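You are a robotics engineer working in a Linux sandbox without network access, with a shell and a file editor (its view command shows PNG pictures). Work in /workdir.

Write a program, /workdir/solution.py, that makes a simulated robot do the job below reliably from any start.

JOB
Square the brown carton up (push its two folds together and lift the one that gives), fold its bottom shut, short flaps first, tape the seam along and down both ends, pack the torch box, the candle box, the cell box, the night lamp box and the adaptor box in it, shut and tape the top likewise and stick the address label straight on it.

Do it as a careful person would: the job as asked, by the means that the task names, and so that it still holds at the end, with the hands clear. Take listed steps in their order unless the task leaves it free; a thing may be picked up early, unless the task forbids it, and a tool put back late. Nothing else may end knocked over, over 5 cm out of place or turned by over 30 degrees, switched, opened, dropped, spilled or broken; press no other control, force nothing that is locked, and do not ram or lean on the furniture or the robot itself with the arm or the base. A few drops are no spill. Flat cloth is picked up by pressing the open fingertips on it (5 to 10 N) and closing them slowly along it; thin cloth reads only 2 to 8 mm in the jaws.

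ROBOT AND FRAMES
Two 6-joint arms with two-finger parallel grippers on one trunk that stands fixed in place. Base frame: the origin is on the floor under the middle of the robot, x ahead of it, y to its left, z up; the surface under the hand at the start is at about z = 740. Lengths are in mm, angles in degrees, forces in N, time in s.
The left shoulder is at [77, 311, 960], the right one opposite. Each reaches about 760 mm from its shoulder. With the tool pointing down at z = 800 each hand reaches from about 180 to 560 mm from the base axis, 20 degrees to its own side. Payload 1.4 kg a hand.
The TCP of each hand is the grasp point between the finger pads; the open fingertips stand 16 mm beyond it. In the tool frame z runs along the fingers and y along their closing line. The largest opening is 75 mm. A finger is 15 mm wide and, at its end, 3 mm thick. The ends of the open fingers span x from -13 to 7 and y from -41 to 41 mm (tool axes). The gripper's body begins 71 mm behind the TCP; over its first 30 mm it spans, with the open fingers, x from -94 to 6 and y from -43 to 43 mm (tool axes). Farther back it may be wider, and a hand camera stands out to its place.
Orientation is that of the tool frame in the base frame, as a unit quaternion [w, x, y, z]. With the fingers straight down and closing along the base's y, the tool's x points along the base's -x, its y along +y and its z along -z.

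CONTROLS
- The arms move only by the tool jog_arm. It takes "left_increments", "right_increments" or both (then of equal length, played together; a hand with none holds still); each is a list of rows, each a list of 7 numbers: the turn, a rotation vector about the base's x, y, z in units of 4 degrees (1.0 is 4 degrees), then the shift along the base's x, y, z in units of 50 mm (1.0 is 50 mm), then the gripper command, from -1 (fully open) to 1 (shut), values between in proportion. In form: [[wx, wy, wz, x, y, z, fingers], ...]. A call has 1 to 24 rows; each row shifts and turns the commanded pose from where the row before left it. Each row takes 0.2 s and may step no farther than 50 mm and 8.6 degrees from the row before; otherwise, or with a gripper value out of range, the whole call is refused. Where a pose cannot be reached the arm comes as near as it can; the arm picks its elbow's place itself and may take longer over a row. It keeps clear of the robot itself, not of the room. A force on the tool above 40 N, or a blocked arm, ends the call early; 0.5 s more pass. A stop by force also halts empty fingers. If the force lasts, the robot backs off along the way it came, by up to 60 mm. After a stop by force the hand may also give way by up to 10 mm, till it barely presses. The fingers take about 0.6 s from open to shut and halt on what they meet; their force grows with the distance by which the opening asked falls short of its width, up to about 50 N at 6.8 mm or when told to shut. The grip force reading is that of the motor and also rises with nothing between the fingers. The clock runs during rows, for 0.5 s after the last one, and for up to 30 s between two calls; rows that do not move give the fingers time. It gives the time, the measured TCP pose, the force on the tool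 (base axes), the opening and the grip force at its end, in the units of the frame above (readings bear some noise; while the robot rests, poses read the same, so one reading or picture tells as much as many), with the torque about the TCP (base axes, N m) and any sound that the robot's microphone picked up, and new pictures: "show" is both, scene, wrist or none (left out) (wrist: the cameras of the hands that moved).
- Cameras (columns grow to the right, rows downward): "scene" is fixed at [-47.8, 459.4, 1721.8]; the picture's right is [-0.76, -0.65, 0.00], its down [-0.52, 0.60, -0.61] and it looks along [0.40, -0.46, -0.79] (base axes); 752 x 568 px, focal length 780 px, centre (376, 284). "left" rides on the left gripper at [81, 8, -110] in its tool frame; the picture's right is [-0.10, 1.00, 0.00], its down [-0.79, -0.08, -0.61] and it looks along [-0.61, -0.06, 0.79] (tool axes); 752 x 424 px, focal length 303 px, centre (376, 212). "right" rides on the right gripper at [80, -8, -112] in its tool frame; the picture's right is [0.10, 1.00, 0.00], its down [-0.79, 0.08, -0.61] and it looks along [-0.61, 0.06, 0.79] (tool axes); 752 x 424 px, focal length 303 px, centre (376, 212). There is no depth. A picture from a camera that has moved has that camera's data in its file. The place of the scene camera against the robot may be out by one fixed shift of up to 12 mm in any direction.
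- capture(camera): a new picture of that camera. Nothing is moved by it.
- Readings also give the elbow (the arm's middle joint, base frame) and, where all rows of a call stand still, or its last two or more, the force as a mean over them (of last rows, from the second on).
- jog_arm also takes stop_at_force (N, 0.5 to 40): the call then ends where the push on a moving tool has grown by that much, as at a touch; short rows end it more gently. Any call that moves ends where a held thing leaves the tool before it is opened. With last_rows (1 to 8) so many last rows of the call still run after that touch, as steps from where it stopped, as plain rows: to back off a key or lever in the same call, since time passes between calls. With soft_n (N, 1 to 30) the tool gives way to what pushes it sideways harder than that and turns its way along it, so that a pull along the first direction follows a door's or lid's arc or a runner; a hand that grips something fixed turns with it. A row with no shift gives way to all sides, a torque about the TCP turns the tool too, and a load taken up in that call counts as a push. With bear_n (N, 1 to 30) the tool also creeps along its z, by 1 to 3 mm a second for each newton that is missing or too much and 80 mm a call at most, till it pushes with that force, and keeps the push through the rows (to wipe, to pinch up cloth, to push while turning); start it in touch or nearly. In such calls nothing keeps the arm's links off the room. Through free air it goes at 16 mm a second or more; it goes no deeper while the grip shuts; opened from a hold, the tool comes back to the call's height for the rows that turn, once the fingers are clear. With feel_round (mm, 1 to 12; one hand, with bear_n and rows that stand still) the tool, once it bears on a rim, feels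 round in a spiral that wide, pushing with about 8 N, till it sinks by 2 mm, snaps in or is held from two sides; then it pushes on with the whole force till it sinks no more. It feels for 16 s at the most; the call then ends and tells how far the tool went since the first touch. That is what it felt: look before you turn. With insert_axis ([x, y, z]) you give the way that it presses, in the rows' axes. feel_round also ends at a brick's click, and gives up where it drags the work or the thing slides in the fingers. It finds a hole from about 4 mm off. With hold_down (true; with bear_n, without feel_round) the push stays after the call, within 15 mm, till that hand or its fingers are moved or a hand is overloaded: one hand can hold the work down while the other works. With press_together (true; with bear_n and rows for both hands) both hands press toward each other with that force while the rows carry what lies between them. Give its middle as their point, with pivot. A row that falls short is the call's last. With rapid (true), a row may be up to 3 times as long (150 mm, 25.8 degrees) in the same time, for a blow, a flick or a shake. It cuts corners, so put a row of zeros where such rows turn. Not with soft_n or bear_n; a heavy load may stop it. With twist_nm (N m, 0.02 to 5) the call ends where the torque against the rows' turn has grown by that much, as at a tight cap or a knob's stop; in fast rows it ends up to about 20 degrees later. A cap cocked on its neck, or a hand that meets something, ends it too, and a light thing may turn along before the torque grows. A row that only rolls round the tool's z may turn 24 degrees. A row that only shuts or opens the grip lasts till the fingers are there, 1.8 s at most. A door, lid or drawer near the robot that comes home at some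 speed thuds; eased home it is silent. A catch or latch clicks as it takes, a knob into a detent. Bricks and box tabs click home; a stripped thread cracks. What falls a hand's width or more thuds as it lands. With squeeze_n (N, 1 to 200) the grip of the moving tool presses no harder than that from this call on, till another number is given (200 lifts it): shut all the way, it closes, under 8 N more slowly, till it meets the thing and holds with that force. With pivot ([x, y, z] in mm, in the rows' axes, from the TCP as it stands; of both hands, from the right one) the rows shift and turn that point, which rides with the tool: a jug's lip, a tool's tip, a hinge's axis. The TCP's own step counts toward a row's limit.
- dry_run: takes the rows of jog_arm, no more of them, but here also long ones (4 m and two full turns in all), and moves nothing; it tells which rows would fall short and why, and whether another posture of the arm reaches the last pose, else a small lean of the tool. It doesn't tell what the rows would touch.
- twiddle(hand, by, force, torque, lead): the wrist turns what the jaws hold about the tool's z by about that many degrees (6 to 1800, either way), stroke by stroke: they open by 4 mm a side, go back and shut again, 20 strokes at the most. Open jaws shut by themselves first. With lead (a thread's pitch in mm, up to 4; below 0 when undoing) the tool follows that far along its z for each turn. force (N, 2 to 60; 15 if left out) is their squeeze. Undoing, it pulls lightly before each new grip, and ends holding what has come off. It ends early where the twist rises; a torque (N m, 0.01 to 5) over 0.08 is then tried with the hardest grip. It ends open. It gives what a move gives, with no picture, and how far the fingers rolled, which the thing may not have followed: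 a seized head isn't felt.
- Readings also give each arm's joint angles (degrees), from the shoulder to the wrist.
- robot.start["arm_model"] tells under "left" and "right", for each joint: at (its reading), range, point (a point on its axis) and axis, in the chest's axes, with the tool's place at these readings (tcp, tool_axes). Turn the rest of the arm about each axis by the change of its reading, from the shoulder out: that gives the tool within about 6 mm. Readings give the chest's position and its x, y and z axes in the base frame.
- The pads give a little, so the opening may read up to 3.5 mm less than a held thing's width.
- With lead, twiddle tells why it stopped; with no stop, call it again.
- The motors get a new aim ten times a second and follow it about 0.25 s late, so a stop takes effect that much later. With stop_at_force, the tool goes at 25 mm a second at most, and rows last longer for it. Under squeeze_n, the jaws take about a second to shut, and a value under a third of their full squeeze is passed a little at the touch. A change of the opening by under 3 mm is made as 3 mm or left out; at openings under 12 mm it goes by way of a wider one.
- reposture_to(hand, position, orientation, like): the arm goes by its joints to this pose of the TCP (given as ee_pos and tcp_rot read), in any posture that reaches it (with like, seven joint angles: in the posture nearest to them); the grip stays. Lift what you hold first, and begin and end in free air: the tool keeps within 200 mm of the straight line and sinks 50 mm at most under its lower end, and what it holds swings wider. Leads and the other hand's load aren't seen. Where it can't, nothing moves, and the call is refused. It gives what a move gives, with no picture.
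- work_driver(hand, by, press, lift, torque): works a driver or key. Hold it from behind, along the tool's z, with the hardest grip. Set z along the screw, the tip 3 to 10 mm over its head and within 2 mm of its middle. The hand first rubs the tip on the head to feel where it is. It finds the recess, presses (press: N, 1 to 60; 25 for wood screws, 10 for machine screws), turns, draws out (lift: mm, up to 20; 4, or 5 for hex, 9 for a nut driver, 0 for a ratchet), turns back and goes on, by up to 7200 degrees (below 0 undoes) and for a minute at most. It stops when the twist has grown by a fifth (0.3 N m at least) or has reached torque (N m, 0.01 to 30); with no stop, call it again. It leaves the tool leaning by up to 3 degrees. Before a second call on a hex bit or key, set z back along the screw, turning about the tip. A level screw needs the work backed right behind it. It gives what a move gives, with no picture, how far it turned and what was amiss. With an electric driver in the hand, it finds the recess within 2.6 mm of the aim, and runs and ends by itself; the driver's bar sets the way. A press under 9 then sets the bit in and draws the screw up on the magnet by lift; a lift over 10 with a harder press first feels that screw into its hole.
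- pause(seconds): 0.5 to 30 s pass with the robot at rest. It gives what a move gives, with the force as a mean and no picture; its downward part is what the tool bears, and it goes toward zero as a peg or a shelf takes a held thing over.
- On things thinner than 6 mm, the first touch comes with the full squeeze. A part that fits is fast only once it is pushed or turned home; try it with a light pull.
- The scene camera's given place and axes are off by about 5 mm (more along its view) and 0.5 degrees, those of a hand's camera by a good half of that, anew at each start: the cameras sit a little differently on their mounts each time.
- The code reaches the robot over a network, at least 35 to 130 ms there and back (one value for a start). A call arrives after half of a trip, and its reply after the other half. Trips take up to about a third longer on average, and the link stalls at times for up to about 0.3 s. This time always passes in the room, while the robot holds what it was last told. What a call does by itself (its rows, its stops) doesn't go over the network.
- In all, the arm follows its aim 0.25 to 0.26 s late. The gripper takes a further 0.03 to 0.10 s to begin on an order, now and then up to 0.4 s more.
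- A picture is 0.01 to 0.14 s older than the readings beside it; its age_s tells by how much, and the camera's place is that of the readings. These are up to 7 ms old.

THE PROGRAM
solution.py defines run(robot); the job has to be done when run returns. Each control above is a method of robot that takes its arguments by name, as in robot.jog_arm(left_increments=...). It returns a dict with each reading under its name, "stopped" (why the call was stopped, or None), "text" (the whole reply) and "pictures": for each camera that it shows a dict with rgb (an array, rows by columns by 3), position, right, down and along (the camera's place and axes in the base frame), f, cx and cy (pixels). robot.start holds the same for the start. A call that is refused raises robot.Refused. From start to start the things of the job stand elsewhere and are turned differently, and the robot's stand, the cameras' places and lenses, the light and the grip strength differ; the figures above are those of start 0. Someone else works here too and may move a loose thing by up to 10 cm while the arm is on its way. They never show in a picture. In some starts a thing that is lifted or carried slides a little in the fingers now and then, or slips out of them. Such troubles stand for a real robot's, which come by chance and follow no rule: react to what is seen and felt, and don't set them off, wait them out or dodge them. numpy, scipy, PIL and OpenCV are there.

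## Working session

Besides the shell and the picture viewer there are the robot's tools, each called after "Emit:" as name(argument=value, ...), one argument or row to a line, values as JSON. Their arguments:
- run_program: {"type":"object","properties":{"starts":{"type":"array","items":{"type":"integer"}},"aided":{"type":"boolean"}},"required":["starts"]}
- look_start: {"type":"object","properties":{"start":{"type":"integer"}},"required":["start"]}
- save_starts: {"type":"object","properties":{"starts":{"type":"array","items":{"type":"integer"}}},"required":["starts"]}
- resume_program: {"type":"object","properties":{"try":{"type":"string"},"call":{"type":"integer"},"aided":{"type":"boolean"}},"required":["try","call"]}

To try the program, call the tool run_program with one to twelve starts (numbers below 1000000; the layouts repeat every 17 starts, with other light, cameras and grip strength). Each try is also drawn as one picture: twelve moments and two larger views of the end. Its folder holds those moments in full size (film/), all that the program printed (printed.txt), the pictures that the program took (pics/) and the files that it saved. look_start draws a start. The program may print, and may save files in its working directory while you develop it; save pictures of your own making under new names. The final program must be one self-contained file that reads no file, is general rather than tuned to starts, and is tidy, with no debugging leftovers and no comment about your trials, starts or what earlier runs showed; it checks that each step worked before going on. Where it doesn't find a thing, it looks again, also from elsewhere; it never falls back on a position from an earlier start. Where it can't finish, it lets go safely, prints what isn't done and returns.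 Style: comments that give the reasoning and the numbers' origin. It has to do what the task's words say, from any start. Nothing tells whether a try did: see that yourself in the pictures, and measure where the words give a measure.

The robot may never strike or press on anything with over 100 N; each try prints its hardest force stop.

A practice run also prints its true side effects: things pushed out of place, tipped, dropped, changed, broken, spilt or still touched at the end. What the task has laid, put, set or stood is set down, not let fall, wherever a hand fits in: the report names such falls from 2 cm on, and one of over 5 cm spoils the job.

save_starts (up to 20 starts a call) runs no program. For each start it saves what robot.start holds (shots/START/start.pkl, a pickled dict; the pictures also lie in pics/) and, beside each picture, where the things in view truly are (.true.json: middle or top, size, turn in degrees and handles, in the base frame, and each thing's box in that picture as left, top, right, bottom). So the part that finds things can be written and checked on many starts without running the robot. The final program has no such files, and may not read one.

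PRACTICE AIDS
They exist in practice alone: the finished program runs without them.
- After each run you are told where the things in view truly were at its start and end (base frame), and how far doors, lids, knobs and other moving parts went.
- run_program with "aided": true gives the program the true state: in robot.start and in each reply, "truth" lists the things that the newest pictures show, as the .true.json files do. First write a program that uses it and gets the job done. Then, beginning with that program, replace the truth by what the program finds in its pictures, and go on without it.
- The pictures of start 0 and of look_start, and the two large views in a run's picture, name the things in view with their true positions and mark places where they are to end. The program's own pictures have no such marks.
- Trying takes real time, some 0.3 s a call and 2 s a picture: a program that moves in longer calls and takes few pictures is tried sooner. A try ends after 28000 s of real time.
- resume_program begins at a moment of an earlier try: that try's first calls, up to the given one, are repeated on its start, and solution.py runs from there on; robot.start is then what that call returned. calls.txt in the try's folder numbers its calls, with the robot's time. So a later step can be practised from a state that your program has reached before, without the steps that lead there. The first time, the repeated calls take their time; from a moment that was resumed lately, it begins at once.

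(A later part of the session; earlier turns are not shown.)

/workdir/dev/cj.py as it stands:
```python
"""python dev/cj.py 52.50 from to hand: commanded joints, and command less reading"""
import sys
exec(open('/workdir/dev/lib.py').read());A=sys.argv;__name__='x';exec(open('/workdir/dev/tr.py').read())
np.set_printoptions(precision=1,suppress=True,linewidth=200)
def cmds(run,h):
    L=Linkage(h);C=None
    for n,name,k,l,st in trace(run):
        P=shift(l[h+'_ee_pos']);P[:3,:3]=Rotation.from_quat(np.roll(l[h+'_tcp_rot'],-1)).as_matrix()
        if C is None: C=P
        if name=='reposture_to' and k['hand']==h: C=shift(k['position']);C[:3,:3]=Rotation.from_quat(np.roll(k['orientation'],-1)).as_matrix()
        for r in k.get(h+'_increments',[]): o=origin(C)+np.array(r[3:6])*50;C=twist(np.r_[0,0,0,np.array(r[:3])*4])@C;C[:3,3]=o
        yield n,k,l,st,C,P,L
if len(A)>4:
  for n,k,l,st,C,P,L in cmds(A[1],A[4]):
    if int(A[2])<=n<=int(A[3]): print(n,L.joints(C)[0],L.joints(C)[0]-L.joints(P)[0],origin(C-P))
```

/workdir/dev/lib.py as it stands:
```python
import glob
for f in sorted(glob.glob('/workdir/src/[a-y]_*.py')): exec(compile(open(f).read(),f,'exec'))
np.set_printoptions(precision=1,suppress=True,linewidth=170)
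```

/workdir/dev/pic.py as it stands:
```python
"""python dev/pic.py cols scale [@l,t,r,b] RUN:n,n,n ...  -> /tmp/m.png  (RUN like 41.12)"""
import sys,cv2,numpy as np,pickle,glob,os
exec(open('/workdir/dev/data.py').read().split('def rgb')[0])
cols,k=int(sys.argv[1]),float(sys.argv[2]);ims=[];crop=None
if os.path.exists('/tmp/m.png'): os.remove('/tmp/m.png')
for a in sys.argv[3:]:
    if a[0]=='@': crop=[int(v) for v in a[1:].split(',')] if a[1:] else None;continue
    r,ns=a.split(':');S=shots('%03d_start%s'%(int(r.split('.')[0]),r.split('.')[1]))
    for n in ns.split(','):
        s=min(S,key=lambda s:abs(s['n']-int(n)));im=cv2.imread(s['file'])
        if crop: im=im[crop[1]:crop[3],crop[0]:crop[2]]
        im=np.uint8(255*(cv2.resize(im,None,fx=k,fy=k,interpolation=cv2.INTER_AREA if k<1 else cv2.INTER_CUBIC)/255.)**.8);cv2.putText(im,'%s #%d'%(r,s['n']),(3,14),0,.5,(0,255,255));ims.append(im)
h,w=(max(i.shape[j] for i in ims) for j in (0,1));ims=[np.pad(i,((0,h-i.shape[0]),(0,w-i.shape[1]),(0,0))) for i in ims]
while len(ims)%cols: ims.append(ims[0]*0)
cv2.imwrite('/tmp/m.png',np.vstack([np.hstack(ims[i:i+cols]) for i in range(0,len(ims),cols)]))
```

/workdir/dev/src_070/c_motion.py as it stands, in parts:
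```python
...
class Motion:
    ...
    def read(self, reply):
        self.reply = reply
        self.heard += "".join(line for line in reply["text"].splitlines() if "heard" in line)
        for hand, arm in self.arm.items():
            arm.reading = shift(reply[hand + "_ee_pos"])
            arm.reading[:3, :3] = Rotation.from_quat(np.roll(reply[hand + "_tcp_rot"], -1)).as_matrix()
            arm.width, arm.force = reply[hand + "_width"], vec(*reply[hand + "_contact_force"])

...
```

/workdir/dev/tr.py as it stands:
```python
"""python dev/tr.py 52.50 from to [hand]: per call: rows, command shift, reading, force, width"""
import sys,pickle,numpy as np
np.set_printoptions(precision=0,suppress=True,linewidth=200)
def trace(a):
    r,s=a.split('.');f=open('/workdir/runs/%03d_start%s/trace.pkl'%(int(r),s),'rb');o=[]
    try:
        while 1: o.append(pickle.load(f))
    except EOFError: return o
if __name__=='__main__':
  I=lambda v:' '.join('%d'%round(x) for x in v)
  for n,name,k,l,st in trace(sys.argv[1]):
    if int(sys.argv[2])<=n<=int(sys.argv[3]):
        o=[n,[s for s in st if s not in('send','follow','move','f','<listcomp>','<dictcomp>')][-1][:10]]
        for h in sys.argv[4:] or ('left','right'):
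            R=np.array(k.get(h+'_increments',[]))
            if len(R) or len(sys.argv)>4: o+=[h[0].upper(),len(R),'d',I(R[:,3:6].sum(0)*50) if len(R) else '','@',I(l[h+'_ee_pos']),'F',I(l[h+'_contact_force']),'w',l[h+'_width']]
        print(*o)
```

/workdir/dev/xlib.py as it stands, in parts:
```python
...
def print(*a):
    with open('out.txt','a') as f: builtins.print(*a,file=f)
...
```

```bash
cd /workdir; grep -n "^def \|^class " src/h_carton.py src/i_tape.py; sed -n '/^def carry_carton/,$p' src/h_carton.py; sed -n '/^class Carton/,/^class Box/p' src/d_things.py
```

```text
src/h_carton.py:22:def pin(bed, row, ahead, height):
src/h_carton.py:28:def chock(bed, row, angle, out=0, height=0):
src/h_carton.py:34:def cage_width(angle):
src/h_carton.py:39:def cage(bed, row, angle, out=0):
src/h_carton.py:49:def crowding(bot, balls):
src/h_carton.py:55:def make_room(bot, balls):
src/h_carton.py:62:def sweep(carton):
src/h_carton.py:70:def squaring_risk(bot, bed, start, rows):
src/h_carton.py:86:def slide_carton(bot, goal, room):
src/h_carton.py:131:def look_at_lying(bot):
src/h_carton.py:137:def plan_squaring(bot):
src/h_carton.py:165:def pin_ledge(bot, bed, row):
src/h_carton.py:189:def raise_fold(bot, row, angles, inward, left_hand=None, bending=2.5):
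src/h_carton.py:211:def meet_fold(bot, row):
src/h_carton.py:238:def leave_fold(bot, row, kept):
src/h_carton.py:247:def crack_open(bot, row):
src/h_carton.py:259:def push_open(bot, row):
src/h_carton.py:286:def square_up(bot, attempt):
src/h_carton.py:304:def carry_carton(bot, goals):
src/h_carton.py:361:def tip_over(bot):
src/h_carton.py:407:def bring_to_work(bot):
src/h_carton.py:423:def back_to_work(bot, attempt):
src/h_carton.py:433:def stand_up(bot, attempt):
src/h_carton.py:439:def turn_over(bot, attempt):
src/h_carton.py:461:def resistance(side, angle):
src/h_carton.py:466:class Pusher:
src/h_carton.py:506:def plan_pushers(bot, carton, sides, lasts, places=(0, 0)):
src/h_carton.py:540:def meet_flaps(bot, pushers):
src/h_carton.py:549:def push_step(bot, pushers, angle, holder):
src/h_carton.py:574:def push_flaps(bot, pushers, last, holder=None):
src/h_carton.py:585:def spread_flaps(bot, sides, most):
src/h_carton.py:605:def hold_flap(bot, pusher, force):
src/h_carton.py:612:def leave_flaps(bot, pushers, rest):
src/h_carton.py:619:def shut_last_flap(bot, left, right):
src/h_carton.py:628:def fold_bottom(bot, attempt):
src/h_carton.py:656:def make_way(bot, holder, left):
src/h_carton.py:678:def fold_top(bot, attempt):
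src/i_tape.py:23:def gun_pose(top, along, height, pitch, skew=0, tilt=0):
src/i_tape.py:27:def past_shoulder(pose):
src/i_tape.py:33:def work_place(bot, shape):
src/i_tape.py:65:def pick_gun(bot, grip):
src/i_tape.py:80:def put_gun(bot, pose):
src/i_tape.py:95:def lying_at(rows):
src/i_tape.py:99:def parking_risk(bot, at, grips=(PLAIN_GRIP, WORK_GRIP)):
src/i_tape.py:109:def plan_gun_move(bot, goal):
src/i_tape.py:141:def move_gun(bot, goal=None):
src/i_tape.py:155:def find_gun(bot, fit_for):
src/i_tape.py:165:def take_gun(bot):
src/i_tape.py:170:def park_gun(bot, attempt):
src/i_tape.py:177:def return_gun(bot, attempt):
src/i_tape.py:185:class Stroke:
src/i_tape.py:309:def tape_seam(bot, attempt):
def carry_carton(bot, goals):
    """Pinch one of the upper flaps and set the carton down at one of the goals. If no hand
    can turn a lying carton that far, it is stood up where it is."""
    carton, others = bot.things["carton"], bot.blocks("carton")
    shape = carton.but(pose=np.eye(4))
    rim = fill(shape.blocks(), 110)

    def way(goal, row, share):
        lift = row[..., 3] * min(1, 8 * share, 8 - 8 * share)
        return raised(lift) @ grounded(carton, between(carton.pose, goal, share))

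    def pinch(side, row, out=0, slant=0):
        return (shape.flap(side) @ shift(CARD / 2, row[..., 0], FLAP - 10) @ ry(slant) @ raised(out) @ rx(row[..., 1])
                @ rz(90 + 180 * np.round(row[..., 2])) @ DOWN)

    def risk(hand, side, goal, rows):
        total = 0.02 * ((rows / (100, 60, 100, 50, 15)) ** 2).sum(-1)
        for share, out in ((0, 42), (0, 0), (0.2, 0), (0.45, 0), (0.8, 0), (1, 0), (1, 42)):
            at = carton.but(pose=way(goal, rows, share))
            tool = at.pose @ pinch(side, rows, out, rows[:, 4] * (share == 0))
            total = total + 0.5 * bot.risk({hand: tool}, 36 * (share in (0, 1)), others + at.blocks([(side, UPPER)]),
                                           [at.panel(side, UPPER)], alone=True)
            if 0 < share < 1:
                total = total + nearness(gaps(move_balls(at.pose, rim), others + BODY).min(-1), 5)
        return total

    bounds = (-65, -70, 0, 14, 0), (65, 70, 1, 100, 22)
    heights = np.array([origin(carton.flap(side))[2] for side in range(4)])
    options = [(0, goal) for goal in goals]
    if abs(carton.pose[2, 2]) < 0.5:
        hinge = unit(np.cross(carton.pose[:3, 2], goals[0][:3, 2]))
        options.append((0.7, Thing(carton.pose, []).varied(np.r_[0, 0, 0, 90 * hinge]).pose))
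    _, hand, side, goal = min(((cost + least(partial(risk, hand, side, goal), *bounds, 120, 3)[0], hand, side, goal)
                               for cost, goal in options for hand in HANDS
                               for side in np.flatnonzero(heights > heights.max() - 20)), key=lambda o: o[0])
    row = choose(partial(risk, hand, side, goal), *bounds, "carry the carton")
    log("  by", hand, side)  # DEBUG
    bot.rest(OTHER[hand])
    bot.travel(hand, carton.pose @ pinch(side, row, 45, row[4]), opening=45)
    bot.confirm_carton()
    bot.settle({hand: carton.pose @ pinch(side, row, 0, row[4])}, 3)
    if bot.fingers(hand, 0) < 0.5:
        raise Trouble("the flap was missed")
    try:
        bot.move({hand: [way(goal, row, share) @ pinch(side, row) for share in np.linspace(0.2, 0.88, 7)]}, speed=120)
        bot.move({hand: raised(8) @ way(goal, row, 1) @ pinch(side, row)}, learn=0.9)
        bot.move({hand: raised(-2) @ way(goal, row, 1) @ pinch(side, row)}, speed=40)
    except Trouble:
        carton.pose = min(carton.pose, grounded(carton, goal),
                          key=lambda pose: norm(origin(pose @ pinch(side, row) - bot.arm[hand].pose)))
        raise
    bot.fingers(hand, 36)
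    carton.pose = grounded(carton, goal)
    bot.relax(hand)
    bot.move({hand: carton.pose @ pinch(side, row, 48)}, speed=150)


def tip_over(bot):
    """Lay the carton on its far wall. A finger of each hand presses on a long wall; between these
    two points the carton swings as they lift its near end over the far one."""
    carton, others = bot.things["carton"], bot.blocks("carton")
    start, foot = carton.pose, shift(LENGTH / 2, 0, LEDGE)

    def way(angle, lift=0):
        return raised(lift) @ start @ shift(-TIP_BACK * min(angle / 65, 1), 0, 0) @ foot @ ry(angle) @ inverse(foot)

    def touch(hand, row, angle, lift=0, out=0):
        side, flipped = -MIRROR[hand], np.round(row[..., 3])
        spot = vec(0, side * (1 - 2 * flipped) * FULL_OPENING / 2, TIP)     # the outer finger's pad
        attitude = (shift(-origin(start)) @ start @ ry(row[..., 0] + row[..., 2] * angle / 90)
                    @ rx(-side * row[..., 1]) @ rz(180 * flipped) @ DOWN)
        point = place(way(angle, lift), (20 - LENGTH / 2, side * (WIDTH / 2 + CARD + out), 15))
        return shift(point) @ attitude @ shift(-spot), spot

    def risk(rows):
        total = 0.1 * ((rows[:, [1, 5]] / 30) ** 2 + (rows[:, [2, 6]] / 90 - 1) ** 2).mean(-1)
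        for angle in (0, 45, 90):
            tools = {hand: touch(hand, r, angle, 0, 12)[0] for hand, r in zip(HANDS, np.split(rows, 2, -1))}
            total = total + 0.5 * bot.risk(tools, FULL_OPENING, others + carton.but(pose=way(angle)).blocks())
        return total

    rows = choose(risk, (-80, 10, 0, 0) * 2, (0, 45, 90, 1) * 2, "turn the carton over", 900, 14)
    rows = dict(zip(HANDS, np.split(rows, 2)))

    def poses(*steps):
        return {hand: [touch(hand, row, *step)[0] for step in steps] for hand, row in rows.items()}

    bot.rest("right")
    for hand, (pose,) in poses((0, 30, 20)).items():
        bot.travel(hand, pose, opening=FULL_OPENING)
    bot.confirm_carton()
    bot.settle({hand: pose for hand, (pose,) in poses((0, 0, 10)).items()}, 2.5)
    # The pads bear the carton's 1.1 N at a squeeze of 4 N; under more the soft wrists buckle.
    for steps, borne, speed in (([(0, 0)], 0, 40), ([(10, 0), (20, 0)], 0.3, 40),
                                ([(35, 5), (50, 10), (65, 10)], 0.5, 80), ([(75, 0), (90, -3)], 0, 50)):
        bot.move(poses(*steps), {hand: (rotate(start, (0, 4 * MIRROR[hand], borne)), touch(hand, row, 0)[1])
                                 for hand, row in rows.items()}, speed)
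    bot.move(poses((90, 0, 15), (90, 0, 28)))
    bot.things["carton"] = carton.but(pose=way(90))
    if bot.look("carton", HANDS, carton_freedom(3, 2), [carton]).pose[2, 2] > 0.5:
        raise Trouble("the carton did not tip over")


def bring_to_work(bot):
    """Carry the empty carton to its work place, if it isn't there. It is the same both ways round."""
    for _ in range(3):
        carton = bot.things["carton"]
        if carton.pose[2, 2] > 0.5 and carton.pose[0, 0] - 0.6 * carton.pose[1, 0] < 0:
            carton.pose, carton.flaps = carton.pose @ rz(180), np.roll(carton.flaps, 2, 1)
        goal, room = work_place(bot, carton.but(pose=np.eye(4)))
        bot.work_pose = goal
        make_room(bot, room)
        if carton.away_from(carton.but(pose=goal)) < 35:
            return
        carry_carton(bot, [goal, goal @ rz(180)])
        bot.look("carton", HANDS, carton_freedom())
    raise Trouble("the carton does not stand in its place")


def back_to_work(bot, attempt):
    """Bring the carton back if it has been pushed away and still has a flap to take it by.
    After two attempts, the work goes on where it stands."""
    carton = bot.look("carton", HANDS, carton_freedom(3, 15)) if attempt else bot.things["carton"]
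    crowded = past_shoulder(carton.pose) < min(-15, past_shoulder(bot.work_pose) - 15)
    if attempt < 2 and (crowded or carton.away_from(carton.but(pose=bot.work_pose)) > 60) and carton.flaps[UPPER].min() < 70:
        carry_carton(bot, [bot.work_pose])
        bot.look("carton", HANDS, carton_freedom(3, 15))


def stand_up(bot, attempt):
    if attempt:
        bot.look("carton", HANDS, carton_freedom())
    bring_to_work(bot)


def turn_over(bot, attempt):
    if bot.look("carton", HANDS, carton_freedom(3, 2)).flaps[UPPER].min() > 45:
        if bot.things["carton"].pose[2, 2] > 0.5:
            tip_over(bot)
        carton = bot.things["carton"]       # from here on its top flaps are the upper ones
        bot.things["carton"] = carton.but(pose=carton.pose @ ry(180), corner=180 - carton.corner,
                                          flaps=np.repeat([[0.0], [90.0]], 4, 1))
    bring_to_work(bot)
    spread_flaps(bot, [LEFT, RIGHT], 3)     # the boxes have to pass between them
    spread_flaps(bot, [NEAR, FAR], 6)


# ---------------------------------------------------------------------------------------------
# Folding flaps. A crease that is held for some seconds keeps 0.6 of its bend. A long flap jams
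# on a short one that stands up by more than a few degrees, a short one on a long one that leans in.
# ---------------------------------------------------------------------------------------------

KEPT, OVERFOLD, SHUT = 0.58, 150.0, 89.0
FOLDING_STEPS = 5, 12, 20, 30, 42, 60, 76, 86, 96, 115, 132, 143
FORK = 34.0             # the opening with which the fingers straddle a flap


def resistance(side, angle):
    """The newtons at the fingertips that a crease takes. It is as strong as it is long."""
    return np.interp(angle, (0, 12, 25, 60, 80), (1.5, 4.3, 6.3, 6.3, 5.2)) * (1 if side in (LEFT, RIGHT) else 0.72)


class Pusher:
    """A hand that folds one flap to the angle `last`. Its fingers straddle the flap and the outer
    one pushes with its pad: on the slippery back of a finger, the tube would slide and fold flat.
    Above the flap they shut, and roll so that the palm fits between the other flaps. A row is the
    hand's lean, tilt and roll, each at first and at last, and its place along the flap. A first
    roll below 0 means the other finger."""

    def __init__(self, hand, carton, side, last, row):
        self.hand, self.carton, self.side, self.last, self.row = hand, carton, side, last, row
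        self.angle = carton.flaps[UPPER, side]
        self.extra = 0.0        # the push that this flap has needed beyond its usual resistance
        self.bearing = 0.0      # the weight that the hand puts on it while it holds it

    def flap(self, angle):
        return self.carton.flap(self.side, UPPER, angle)

    def opening(self, angle):
        return FORK * (angle <= 60)

    def touch(self, angle, out=0):
        row, flap, share = self.row, self.flap(angle), max(angle, 0) / self.last
        lean, tilt = (row[..., i] + (row[..., i + 1] - row[..., i]) * share for i in (0, 2))
        finger = np.sign(row[..., 4])
        roll = 78 * finger + row[..., 4] + row[..., 5] * np.interp(angle, (60, min(self.last, 115)), (0, 1))
        attitude = self.carton.wall(self.side) @ ry(lean) @ rx(tilt) @ rz(roll) @ DOWN
        # Near the flap's edge the push is light; later the tips keep further from slipping off it.
        lever = np.interp(angle, (0, 50, 80, 150), (62, 60, 54, 48))
        pose, spot = touching(attitude, place(flap, vec(CARD + out, row[..., 6], lever)), -flap[:3, 0])
        inward = vec(0, finger * self.opening(angle) / 2, 0)
        return pose @ shift(inward), spot - inward

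    def over(self):
        return raised(30) @ self.touch(self.angle, 12)[0]

    def hook(self, angle, inside=0):
        """The inner finger's pad against the flap's edge."""
        first, spot = self.touch(0)[0], vec(0, np.sign(self.row[4]) * FORK / 2, TIP - 14)
        return shift(place(self.flap(angle), (-inside, self.row[6], FLAP)) - place(first, spot)) @ first, spot


def plan_pushers(bot, carton, sides, lasts, places=(0, 0)):
    """A pusher for each hand, for two opposite flaps."""
    others, folding = bot.blocks("carton"), [(side, UPPER) for side in sides]

    def pushers(rows):
        return [Pusher(hand, carton, *job) for hand, *job in zip(HANDS, sides, lasts, np.split(rows, 2, -1))]

    def risk(rows):
        both = pushers(rows)
        total = 0.03 * ((rows / ((40, 90, 20, 40, 90, 120, 900) * 2)) ** 2).sum(-1)
        total = total + sum(0.2 * nearness(bot.arm[p.hand].joints(p.over())[0][:, 2] - STRETCHED, 4) for p in both)
        for stage in (-90, 60, 76, 105, 180)[:4 + (max(lasts) > 105)]:
            angles = np.clip(stage, [p.angle for p in both], lasts)
            now, openings = carton.folded(sides, angles), {p.hand: p.opening(a) for p, a in zip(both, angles)}
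            tools = {p.hand: p.touch(angle, 12 * (stage < 0))[0] for p, angle in zip(both, angles)}
            pushes = {p.hand: (-6 * now.flap(p.side)[:3, 0], vec(0, 0, TIP)) for p in both if stage > 0}
            total = total + bot.risk(tools, openings, others + now.blocks(folding), [now.panel(*f) for f in folding],
                                     pushes=pushes)
            for p in both:      # only the very tips are to touch, and the inner one not at all
                tool, flap = tools[p.hand], now.flap(p.side)
                fingers = hand_balls(openings[p.hand])[:FINGER_COUNT]
                shanks = move_balls(tool, fingers[fingers[:, 2] < -10])
                total = total + nearness(gaps(shanks, [now.panel(p.side, UPPER)]).min(-1), 2)
                if not openings[p.hand]:
                    total = total + nearness(-tool[..., :3, 2] @ flap[:3, 0] - 0.1, 0.05)
                if stage == 76:     # the inner finger comes in over the flap's edge
                    total = total + nearness(np.sign(p.row[:, 4]) * (tool[..., :3, 1] @ flap[:3, 0]) + 0.05, 0.05)
        return total

    low, high = ([value for at in places for value in (*bounds, at + play)]
                 for bounds, play in (((-5, -25, -40, -40, -24, -100), -3), ((28, 50, 40, 40, 24, 100), 3)))
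    return pushers(choose(risk, low, high, "fold the flaps", 900, 14))


def meet_flaps(bot, pushers):
    for p in pushers:
        bot.travel(p.hand, p.over(), opening=p.opening(p.angle))
    if len(pushers) == 2:
        bot.confirm_carton()
    bot.move({p.hand: p.touch(p.angle, 12)[0] for p in pushers}, learn=0.9)
    bot.settle({p.hand: p.touch(p.angle, 2)[0] for p in pushers}, 2.5)


def push_step(bot, pushers, angle, holder):
    """Push the flaps to this angle; gives how far the worst one trails. A `holder` takes half of the level push."""
    poses, pushes, trailing = {}, {}, []
    for p in pushers:
        p.angle = max(angle, p.angle)
        bot.arm[p.hand].opening = p.opening(p.angle)
        poses[p.hand], spot = p.touch(p.angle)
        pushes[p.hand] = -(resistance(p.side, p.angle) + p.extra) * p.flap(p.angle)[:3, 0], spot
    if holder:
        poses[holder.hand], spot = holder.touch(holder.angle)
        pushes[holder.hand] = holder.bearing * DOWNWARD - pushes[pushers[0].hand][0] * (0.5, 0.5, 0), spot
    bot.move(poses, pushes, 60)
    for p in pushers:
        astray = rotate(inverse(p.flap(p.angle)), place(bot.arm[p.hand].pose - poses[p.hand], pushes[p.hand][1]))
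        p.behind = astray  # DEBUG
        trailing.append(astray[0])
        bot.things["carton"].flaps[UPPER, p.side] = p.angle - astray[0]     # a millimetre makes a degree
        if norm(astray) > 26 or angle > 80 and bot.arm[p.hand].width > 0.5:
            raise Trouble("a flap jams")
        # A hand gives by 0.2 N a mm. Deep in the carton it truly trails more than it reads.
        p.extra = np.clip(p.extra + 0.2 * astray[0], 0 if angle > 140 else -1.8, 4)
    log("   ", angle, *[a for p in pushers for a in (p.hand[0], p.behind.round(), round(p.extra, 1))])  # DEBUG
    return max(trailing)


def push_flaps(bot, pushers, last, holder=None):
    """Fold in short steps, and let a trailing flap catch up before going on: a fingertip that
    is held back swings down the flap, where it has less leverage still."""
    for angle in [a for a in FOLDING_STEPS if min(p.angle for p in pushers) < a < last] + [last, last]:
        for _ in range(3):
            if push_step(bot, pushers, angle, holder) < 8:
                break
        40 < angle < 65 and peek(bot)  # DEBUG
    peek(bot)  # DEBUG


def spread_flaps(bot, sides, most):
    """Draw two opposite flaps apart if one leans in by more than `most`. They keep a third of the bend."""
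    for angle in (-22, -32):
        carton = bot.things["carton"]
        if carton.flaps[UPPER, sides].max() <= most or carton.flaps[UPPER].max() > 30:
            break
        pushers = plan_pushers(bot, carton, sides, (SHUT, SHUT))
        bot.rest("right")
        meet_flaps(bot, pushers)
        bot.move({p.hand: p.hook(p.angle, 10)[0] for p in pushers})
        for stage in (angle / 2, angle):
            bot.move({p.hand: p.hook(stage)[0] for p in pushers},
                     {p.hand: (0.8 * resistance(p.side, -stage) * p.flap(stage)[:3, 0], p.hook(stage)[1]) for p in pushers}, 60)
        bot.wait(2)
        peek(bot)  # DEBUG
        bot.move({p.hand: [p.hook(angle / 3, 12)[0], raised(35) @ p.hook(angle / 3, 12)[0]] for p in pushers})
        carton.flaps[UPPER, sides] = angle / 4
        bot.look("carton", HANDS, carton_freedom(3, 15))


def hold_flap(bot, pusher, force):
    """Bear down on a shut flap, which also holds the carton still."""
    pusher.angle, pusher.bearing = pusher.last + 1, force
    for share in (0.5, 1):
        bot.press(pusher.hand, pusher.touch(pusher.angle), share * force)


def leave_flaps(bot, pushers, rest):
    """Let the flaps spring back against the fingertips, and lift these off."""
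    bot.move({p.hand: [p.touch((p.last + rest) / 2, 3)[0], p.touch(rest, 3)[0], raised(15) @ p.touch(rest, 15)[0] @ raised(-20)]
              for p in pushers}, speed=100)
    bot.things["carton"].flaps[UPPER, [p.side for p in pushers]] = rest


def shut_last_flap(bot, left, right):
    """The left flap, held down, keeps both short ones out of the right one's way."""
    push_flaps(bot, [right], SHUT, left)
    bot.wait(6)
    leave_flaps(bot, [left, right], KEPT * SHUT)
    if bot.look("carton", HANDS, carton_freedom(3, 15)).flaps[UPPER].min() < 38:
        raise Trouble("a flap sprang open again")


def fold_bottom(bot, attempt):
    """The empty tube slides easily, so opposite flaps are begun at once and the pushes cancel."""
    back_to_work(bot, attempt)
    spread_flaps(bot, [LEFT, RIGHT], 3)
    carton = bot.things["carton"]
    if carton.flaps[UPPER, [LEFT, RIGHT]].max() < 30:
        short = plan_pushers(bot, carton, (NEAR, FAR), (OVERFOLD, OVERFOLD))
        bot.rest("right")
        meet_flaps(bot, short)
        push_flaps(bot, short, OVERFOLD + 4 * attempt)
        bot.wait(8 + 5 * attempt)
        leave_flaps(bot, short, KEPT * OVERFOLD)
        carton = bot.look("carton", HANDS, carton_freedom(flaps=15))
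        if carton.flaps[UPPER, [NEAR, FAR]].min() < 80:
            raise Trouble("a flap sprang open again")
    left, right = long = plan_pushers(bot, carton, (LEFT, RIGHT), (SHUT, SHUT))
    bot.rest("right")
    meet_flaps(bot, long)
    if left.angle < 35:
        push_flaps(bot, long, 42)
        right.bearing = 2.5
        push_flaps(bot, [left], 60, right)
        right.angle, right.bearing = right.angle - 12, 0    # it springs back by that much
    push_flaps(bot, [left], 86, right)
    hold_flap(bot, left, 20)
    shut_last_flap(bot, left, right)


def make_way(bot, holder, left):
    """Swing the hand that holds a short flap out of the left flap's way, about its fingertips.
    The right flap may be brushed aside by it."""
    carton = bot.things["carton"].folded([RIGHT], -12)
    swept = [carton.folded([LEFT], angle).panel(LEFT, UPPER) for angle in np.linspace(15, SHUT, 7)]
    balls = hand_balls(0)
    balls[:, 3] += 0.2 * np.minimum(TIP - balls[:, 2], 90)      # for a true lean that is 10 degrees off

    def swung(by):
        return Pusher("right", holder.carton, holder.side, holder.last, holder.row + by @ np.eye(7)[1:6:2])

    def risk(by):
        held = {"right": swung(by).touch(holder.last)[0]}
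        total = nearness(gaps(move_balls(held["right"], balls), swept).min(-1), 4) + 0.1 * norm(by / 30) ** 2
        total = total + bot.risk(held, 0, bot.blocks("carton") + [carton.panel(RIGHT, UPPER)], alone=True)
        return total + sum(bot.risk({"left": tool, **held}, {"left": FORK, "right": 0}, [], margin=4)
                           for tool in [left.over()] + [left.touch(angle)[0] for angle in (30, 60, SHUT)]) / 2

    holder.row = swung(choose(risk, (-20, -10, -40), (20, 25, 40), "make way for the flap")).row
    hold_flap(bot, holder, holder.bearing)


def fold_top(bot, attempt):
    """The boxes lie under the far flap, so it can't be creased hard enough to stay down. The right
    hand holds it until the left long flap lies on it."""
    if not attempt:
        bot.look("carton", HANDS, carton_freedom(3, 15))
    back_to_work(bot, attempt)
    spread_flaps(bot, [LEFT, RIGHT], 3 - 2 * min(attempt, 1))
    carton, far = bot.things["carton"], None
    left, right = plan_pushers(bot, carton.folded((NEAR, FAR), 90), (LEFT, RIGHT), (SHUT, SHUT), (-12, 10))
    bot.rest("right")
    if left.angle < 30:
        close, far = short = plan_pushers(bot, carton, (NEAR, FAR), (OVERFOLD, 98), (20, -24))
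        meet_flaps(bot, short)
        push_flaps(bot, short, 96)
        hold_flap(bot, far, 25)
        push_flaps(bot, [close], OVERFOLD + 4 * attempt, far)
        bot.wait(8 + 5 * attempt)
        leave_flaps(bot, [close], KEPT * OVERFOLD)
        make_way(bot, far, left)
    meet_flaps(bot, [left])
    push_flaps(bot, [left], 86, far)
    hold_flap(bot, left, 22)
    if far:
        leave_flaps(bot, [far], 86)
    meet_flaps(bot, [right])
    shut_last_flap(bot, left, right)


class Carton(Thing):
    """A tube of four walls with a flap at both ends of each.

    The origin is the tube's middle, z its axis and x the way of the seams. `corner` is the angle
    between the walls; `flaps[level, side]` is 0 in line with the wall and 90 when shut."""

    def __init__(self, pose, corner=90.0):
        super().__init__(pose, [])
        self.corner, self.flaps = corner, np.zeros((2, 4))

    def wall(self, side):
        """The frame on the middle of a wall's inner face, with x pointing outward."""
        half_turn = self.pose @ rz(180 * (side // 2))
        if side in (FAR, NEAR):
            return half_turn @ shift(LENGTH / 2, 0, 0) @ rz(self.corner - 90)
        return half_turn @ shift(vec(cos(self.corner), sin(self.corner), 0) * WIDTH / 2) @ rz(90)

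    def flap(self, side, level=UPPER, angle=None):
        """The frame on a flap's crease, with z running up the flap."""
        angle = self.flaps[level, side] if angle is None else angle
        crease = DEPTH / 2 - (4 if side in (FAR, NEAR) else 0)    # short flaps lie under long ones
        return self.wall(side) @ rx(180 * level) @ shift(0, 0, crease) @ ry(-angle)

    def panel(self, side, level=None):
        """The block of a wall or, given a level, of a flap."""
        span = WIDTH if side in (FAR, NEAR) else LENGTH
        if level is None:
            return self.wall(side) @ shift(CARD / 2, 0, 0), vec(CARD, span, DEPTH) / 2
        span -= 2 * CARD if side in (FAR, NEAR) else 0
        return self.flap(side, level) @ shift(CARD / 2, 0, FLAP / 2), vec(CARD, span, FLAP) / 2

    def blocks(self, without=()):
        return [self.panel(side, level) for side in range(4) for level in (None, UPPER, LOWER)
                if (side, level) not in without]

    def looks(self):
        return [("brown", panel) for panel in self.blocks()]

    def away_from(self, other):
        return norm(corners(self.blocks()[::3]) - corners(other.blocks()[::3])).max()     # by the walls alone

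    def varied(self, by):
        """The seventh number changes the corner, and eight more change the flaps."""
        other = super().varied(by)
        other.corner, other.flaps = self.corner + by[6], self.flaps + np.reshape(by[7:], (2, 4))
        # The wall that it may be lying on stays where it is.
        other.pose = other.but(corner=self.corner).wall(RIGHT) @ inverse(other.wall(RIGHT)) @ other.pose
        return other

    def bed(self):
        """When it lies on a long wall: the frame on the table under that wall's middle, with the
        upper flaps toward -x and the far wall toward -y."""
        return self.wall(RIGHT) @ shift(CARD, 0, 0) @ ry(-90) @ rz(180)

    def lying(self, bed, corner):
        other = self.but(pose=np.eye(4), corner=corner)
        return other.but(pose=bed @ inverse(other.bed()))

    def folded(self, sides, angle):
        other = self.but()
        other.flaps[UPPER, list(sides)] = angle
        return other

    def tumbled(self):
        tipped = [self.pose @ turn(angle) for turn in (rx, ry) for angle in (90, -90)]
        return [self.folded((LEFT, RIGHT), 10)] + [self.but(pose=grounded(self, pose)) for pose in tipped
                                                   if abs(pose[2, 2] + self.pose[2, 2] - 1) < 0.5]


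def grounded(thing, pose):
    """The pose, raised or lowered until the thing just touches the table."""
    return raised(TABLE - corners(thing.but(pose=pose).blocks())[..., 2].min(-1)) @ pose


def fill(blocks, spacing):
    """Balls spread through the blocks, about `spacing` apart."""
    balls = []
    for pose, half in blocks:
        radius = np.clip(half.min(), 5, spacing / 2)
        inner = np.maximum(half - 0.7 * radius, 0) * (half > radius)
        grid = np.meshgrid(*[np.linspace(-i, i, int(np.ceil(2 * i / spacing)) + 1) for i in inner])
        balls.append(move_balls(pose, vec(*grid, radius).reshape(-1, 4)))
    return np.vstack(balls)


def corners(blocks):
    signs = vec(*np.meshgrid(*[(-1, 1)] * 3)).reshape(-1, 3)
    return np.concatenate([place_all(pose, signs * half) for pose, half in blocks], -2)
```

```bash
cd /workdir; export OMP_NUM_THREADS=1 OPENBLAS_NUM_THREADS=1; python dev/tr.py 70.123 419 432 | cut -c1-170; python dev/pic.py 3 0.75 @200,60,620,400 70.123:425,430,431,432; python dev/cj.py 70.123 422 430 left;  python dev/cj.py 70.123 422 430 right; grep -n ">>" runs/070_start123/out.txt | sed -n 1,20p | cut -c1-200
```

```text
419 push_step L 3 d 4 4 -2 @ 478 35 927 F -1 1 18 w 0.0 R 3 d -5 -8 -30 @ 424 5 996 F 0 0 6 w 33.9
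421 push_step L 6 d 3 3 -1 @ 479 36 927 F -1 0 19 w 0.0 R 6 d -14 -18 -37 @ 422 0 976 F 2 2 6 w 0.0
422 push_step L 4 d 0 -1 -1 @ 478 34 927 F 0 0 20 w 0.0 R 4 d -7 -7 -28 @ 423 0 962 F 0 1 7 w 0.0
423 push_step L 1 d 1 1 0 @ 478 34 927 F -1 -2 19 w 0.0 R 1 d -2 -2 0 @ 423 -2 960 F 4 3 4 w 0.0
424 push_step L 1 d 0 0 0 @ 478 34 927 F -1 -1 20 w 0.0 R 1 d -4 -3 -5 @ 417 -4 953 F 0 0 6 w 0.0
426 wait
427 leave_flap L 12 d 21 -14 194 @ 482 56 1009 F -2 1 -2 w 0.0 R 12 d 21 11 146 @ 410 -12 1045 F 0 0 -1 w 0.0
428 travel L 16 d -150 143 91 @ 334 198 1108 F 1 -1 0 w 0.0
429 travel R 10 d -93 -136 93 @ 320 -148 1145 F 1 -1 -1 w 0.0
422 [13.9 49.8 64.1 61.3 46.9 47.8] [-1.3 -3.7  6.6  3.  11.1 19.4] [ -9.1  23.5 -15.6]
423 [13.8 49.8 64.1 61.2 47.  47.8] [-1.4 -3.7  6.6  2.8 11.2 19.4] [ -8.6  23.8 -15.8]
424 [13.8 49.8 64.1 61.2 47.  47.8] [-1.4 -3.8  6.8  2.6 11.1 19.3] [ -8.5  24.  -15.8]
426 [13.8 49.8 64.1 61.2 47.  47.8] [-1.4 -3.8  6.7  2.8 11.2 19.3] [ -8.5  24.  -15.8]
427 [13.7 55.2 13.8 89.3 36.7 31.6] [ -1.4   8.6 -30.6  17.5  -7.1  22. ] [  8.5 -12.8  96.1]
428 [ 41.5  -6.8  71.2  76.  120.9 -23.8] [ -5.2  14.3 -39.4  25.8  -9.5  17.1] [  6.3 -11.8  88.3]
429 [ 41.5  -6.8  71.2  76.  120.9 -23.8] [ -5.3  14.3 -39.4  25.8  -9.6  17.1] [  6.4 -11.8  88.4]
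422 [ 37.7   9.5 121.2   8.1  70.7 -66.6] [-0.   2.   2.5  6.5 -0.4  1.9] [-28.6 -19.9 -52.1]
423 [ 37.    8.9 122.1   7.   69.7 -63.1] [-0.1  1.5  2.5  7.  -0.5  1.7] [-29.5 -20.6 -49.5]
424 [ 37.    9.1 122.3   8.   69.8 -63. ] [-0.3  1.7  1.9  7.4 -0.4  1.4] [-27.4 -21.6 -46.9]
426 [ 37.    9.1 122.3   8.   69.8 -63. ] [-0.1  1.8  1.8  7.5 -0.2  1.2] [-27.8 -21.  -47.1]
427 [ 41.4   2.9  99.   37.   81.3 -99.3] [-0.3 -0.6 -0.5  0.5  0.  -0.3] [ 0.7 -2.3  6.8]
428 [ 41.4   2.9  99.   37.   81.3 -99.3] [-0.3 -0.6 -0.4  0.4  0.  -0.3] [ 0.6 -2.3  6.4]
429 [ 55.1 -20.6 102.7  53.1 127.9 -42.7] [ 0.3 -0.4  0.2  0.4  0.6  0.5] [-2.  -1.8  0. ]
119:  >> 252 stopped in row 1 (right hand): the held thing left the tool; the commanded pose is now the measured one
177:  >> 350 stopped in row 6 (left hand): the arm was blocked (hand on something outside); the commanded pose is now the measured one
178:  >> REFUSED 350 reposture_to it found no way there; nothing moved
179:  >> REFUSED 350 reposture_to it found no way there; nothing moved
194:  >> 381 left hand out of reach, approached as far as the arm can: row 3 (row 3: the arm would meet the other arm; short by 17.0 mm and 3.0 degrees)
195:  >> 381 right hand out of reach, approached as far as the arm can: row 3 (row 3: the arm would meet the other arm; short by 9.0 mm and 1.0 degrees)
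196:  >> REFUSED 381 reposture_to it found no way there; nothing moved
```

View /tmp/m.png

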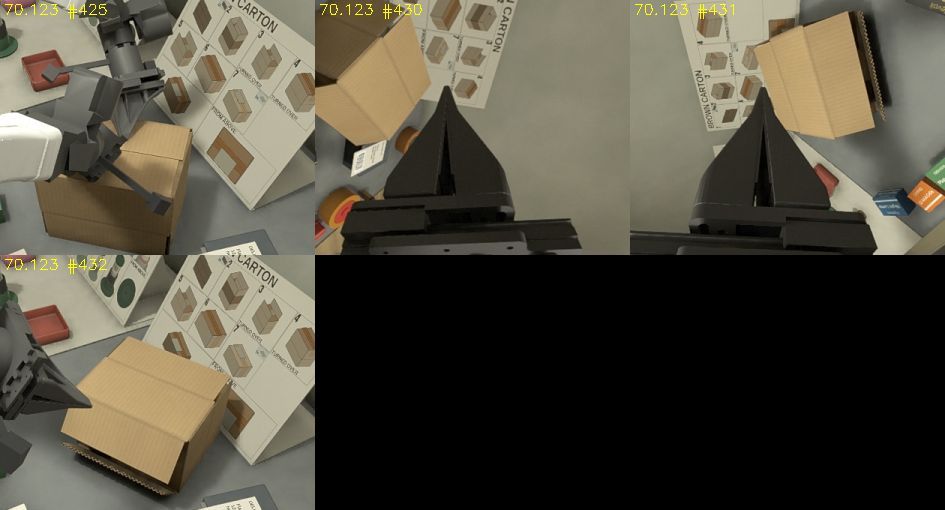

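```bash
cd /workdir; export OMP_NUM_THREADS=1 OPENBLAS_NUM_THREADS=1; python dev/pic.py 3 2.0 @220,120,480,400 70.123:410,420,425; python - <<'E'
import pickle,sys
sys.argv=['x'];__name__='x';exec(open('/workdir/dev/tr.py').read())
np.set_printoptions(precision=0)
for n,name,k,l,st in trace('70.123'):
    if n in (427,):
        for h in ('left','right'): print(h,np.cumsum(np.array(k[h+'_increments'])[:,3:6]*50,0).round().tolist())
E
grep -E "^ *42[5-9] " runs/070_start123/calls.txt; ls runs/070_start123/film
```

```text
left [[5.0, -5.0, 18.0], [10.0, -11.0, 37.0], [13.0, -15.0, 56.0], [16.0, -20.0, 76.0], [18.0, -24.0, 95.0], [19.0, -28.0, 115.0], [20.0, -31.0, 135.0], [19.0, -34.0, 148.0], [17.0, -36.0, 161.0], [19.0, -31.0, 173.0], [21.0, -22.0, 184.0], [21.0, -14.0, 194.0]]
right [[5.0, 3.0, 10.0], [10.0, 7.0, 21.0], [14.0, 10.0, 32.0], [18.0, 14.0, 43.0], [22.0, 17.0, 55.0], [25.0, 20.0, 67.0], [28.0, 24.0, 79.0], [30.0, 26.0, 87.0], [32.0, 28.0, 95.0], [30.0, 24.0, 111.0], [25.0, 18.0, 129.0], [21.0, 11.0, 146.0]]
425 730.6 s capture
426 737.2 s pause
427 740.3 s jog_arm
428 744.5 s jog_arm
429 747.4 s jog_arm
00_0s.png
01_214s.png
02_607s.png
03_716s.png
04_762s.png
05_849s.png
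06_907s.png
07_971s.png
08_1000s.png
09_1047s.png
10_1080s.png
11_1112s.png
```

View /tmp/m.png

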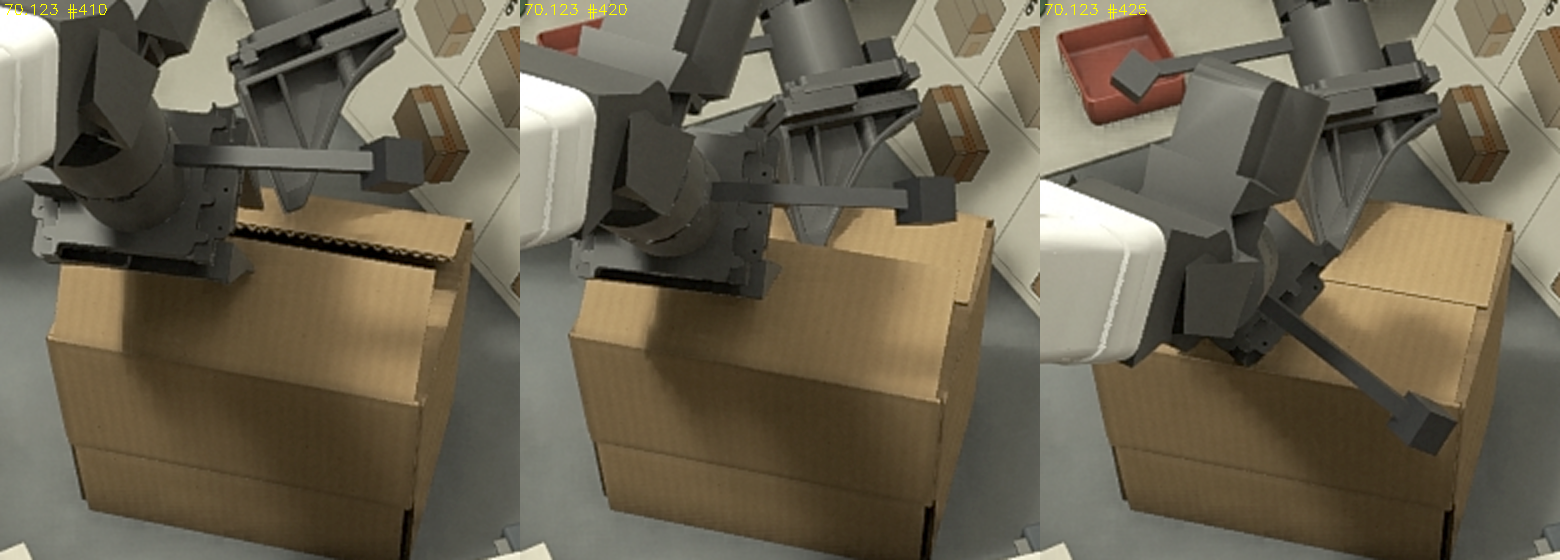

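```bash
cd /workdir; ls; wc -l src/*; diff -rq src dev/src_070; ls runs | tail -15
```

```text
__pycache__
dev
old
pics
runs
shots
solution.py
src
start0
   132 src/a_geometry.py
   126 src/b_arm.py
   186 src/c_motion.py
   228 src/d_things.py
   195 src/e_plan.py
   312 src/f_vision.py
   279 src/g_watch.py
   705 src/h_carton.py
   317 src/i_tape.py
   242 src/j_pack.py
   105 src/k_label.py
    77 src/z_run.py
  2904 total
067_start118
068_start105
069_start118
070_start120
070_start122
070_start123
070_start125
070_start126
070_start127
070_start128
070_start129
070_start130
070_start133
070_start134
070_start135
```

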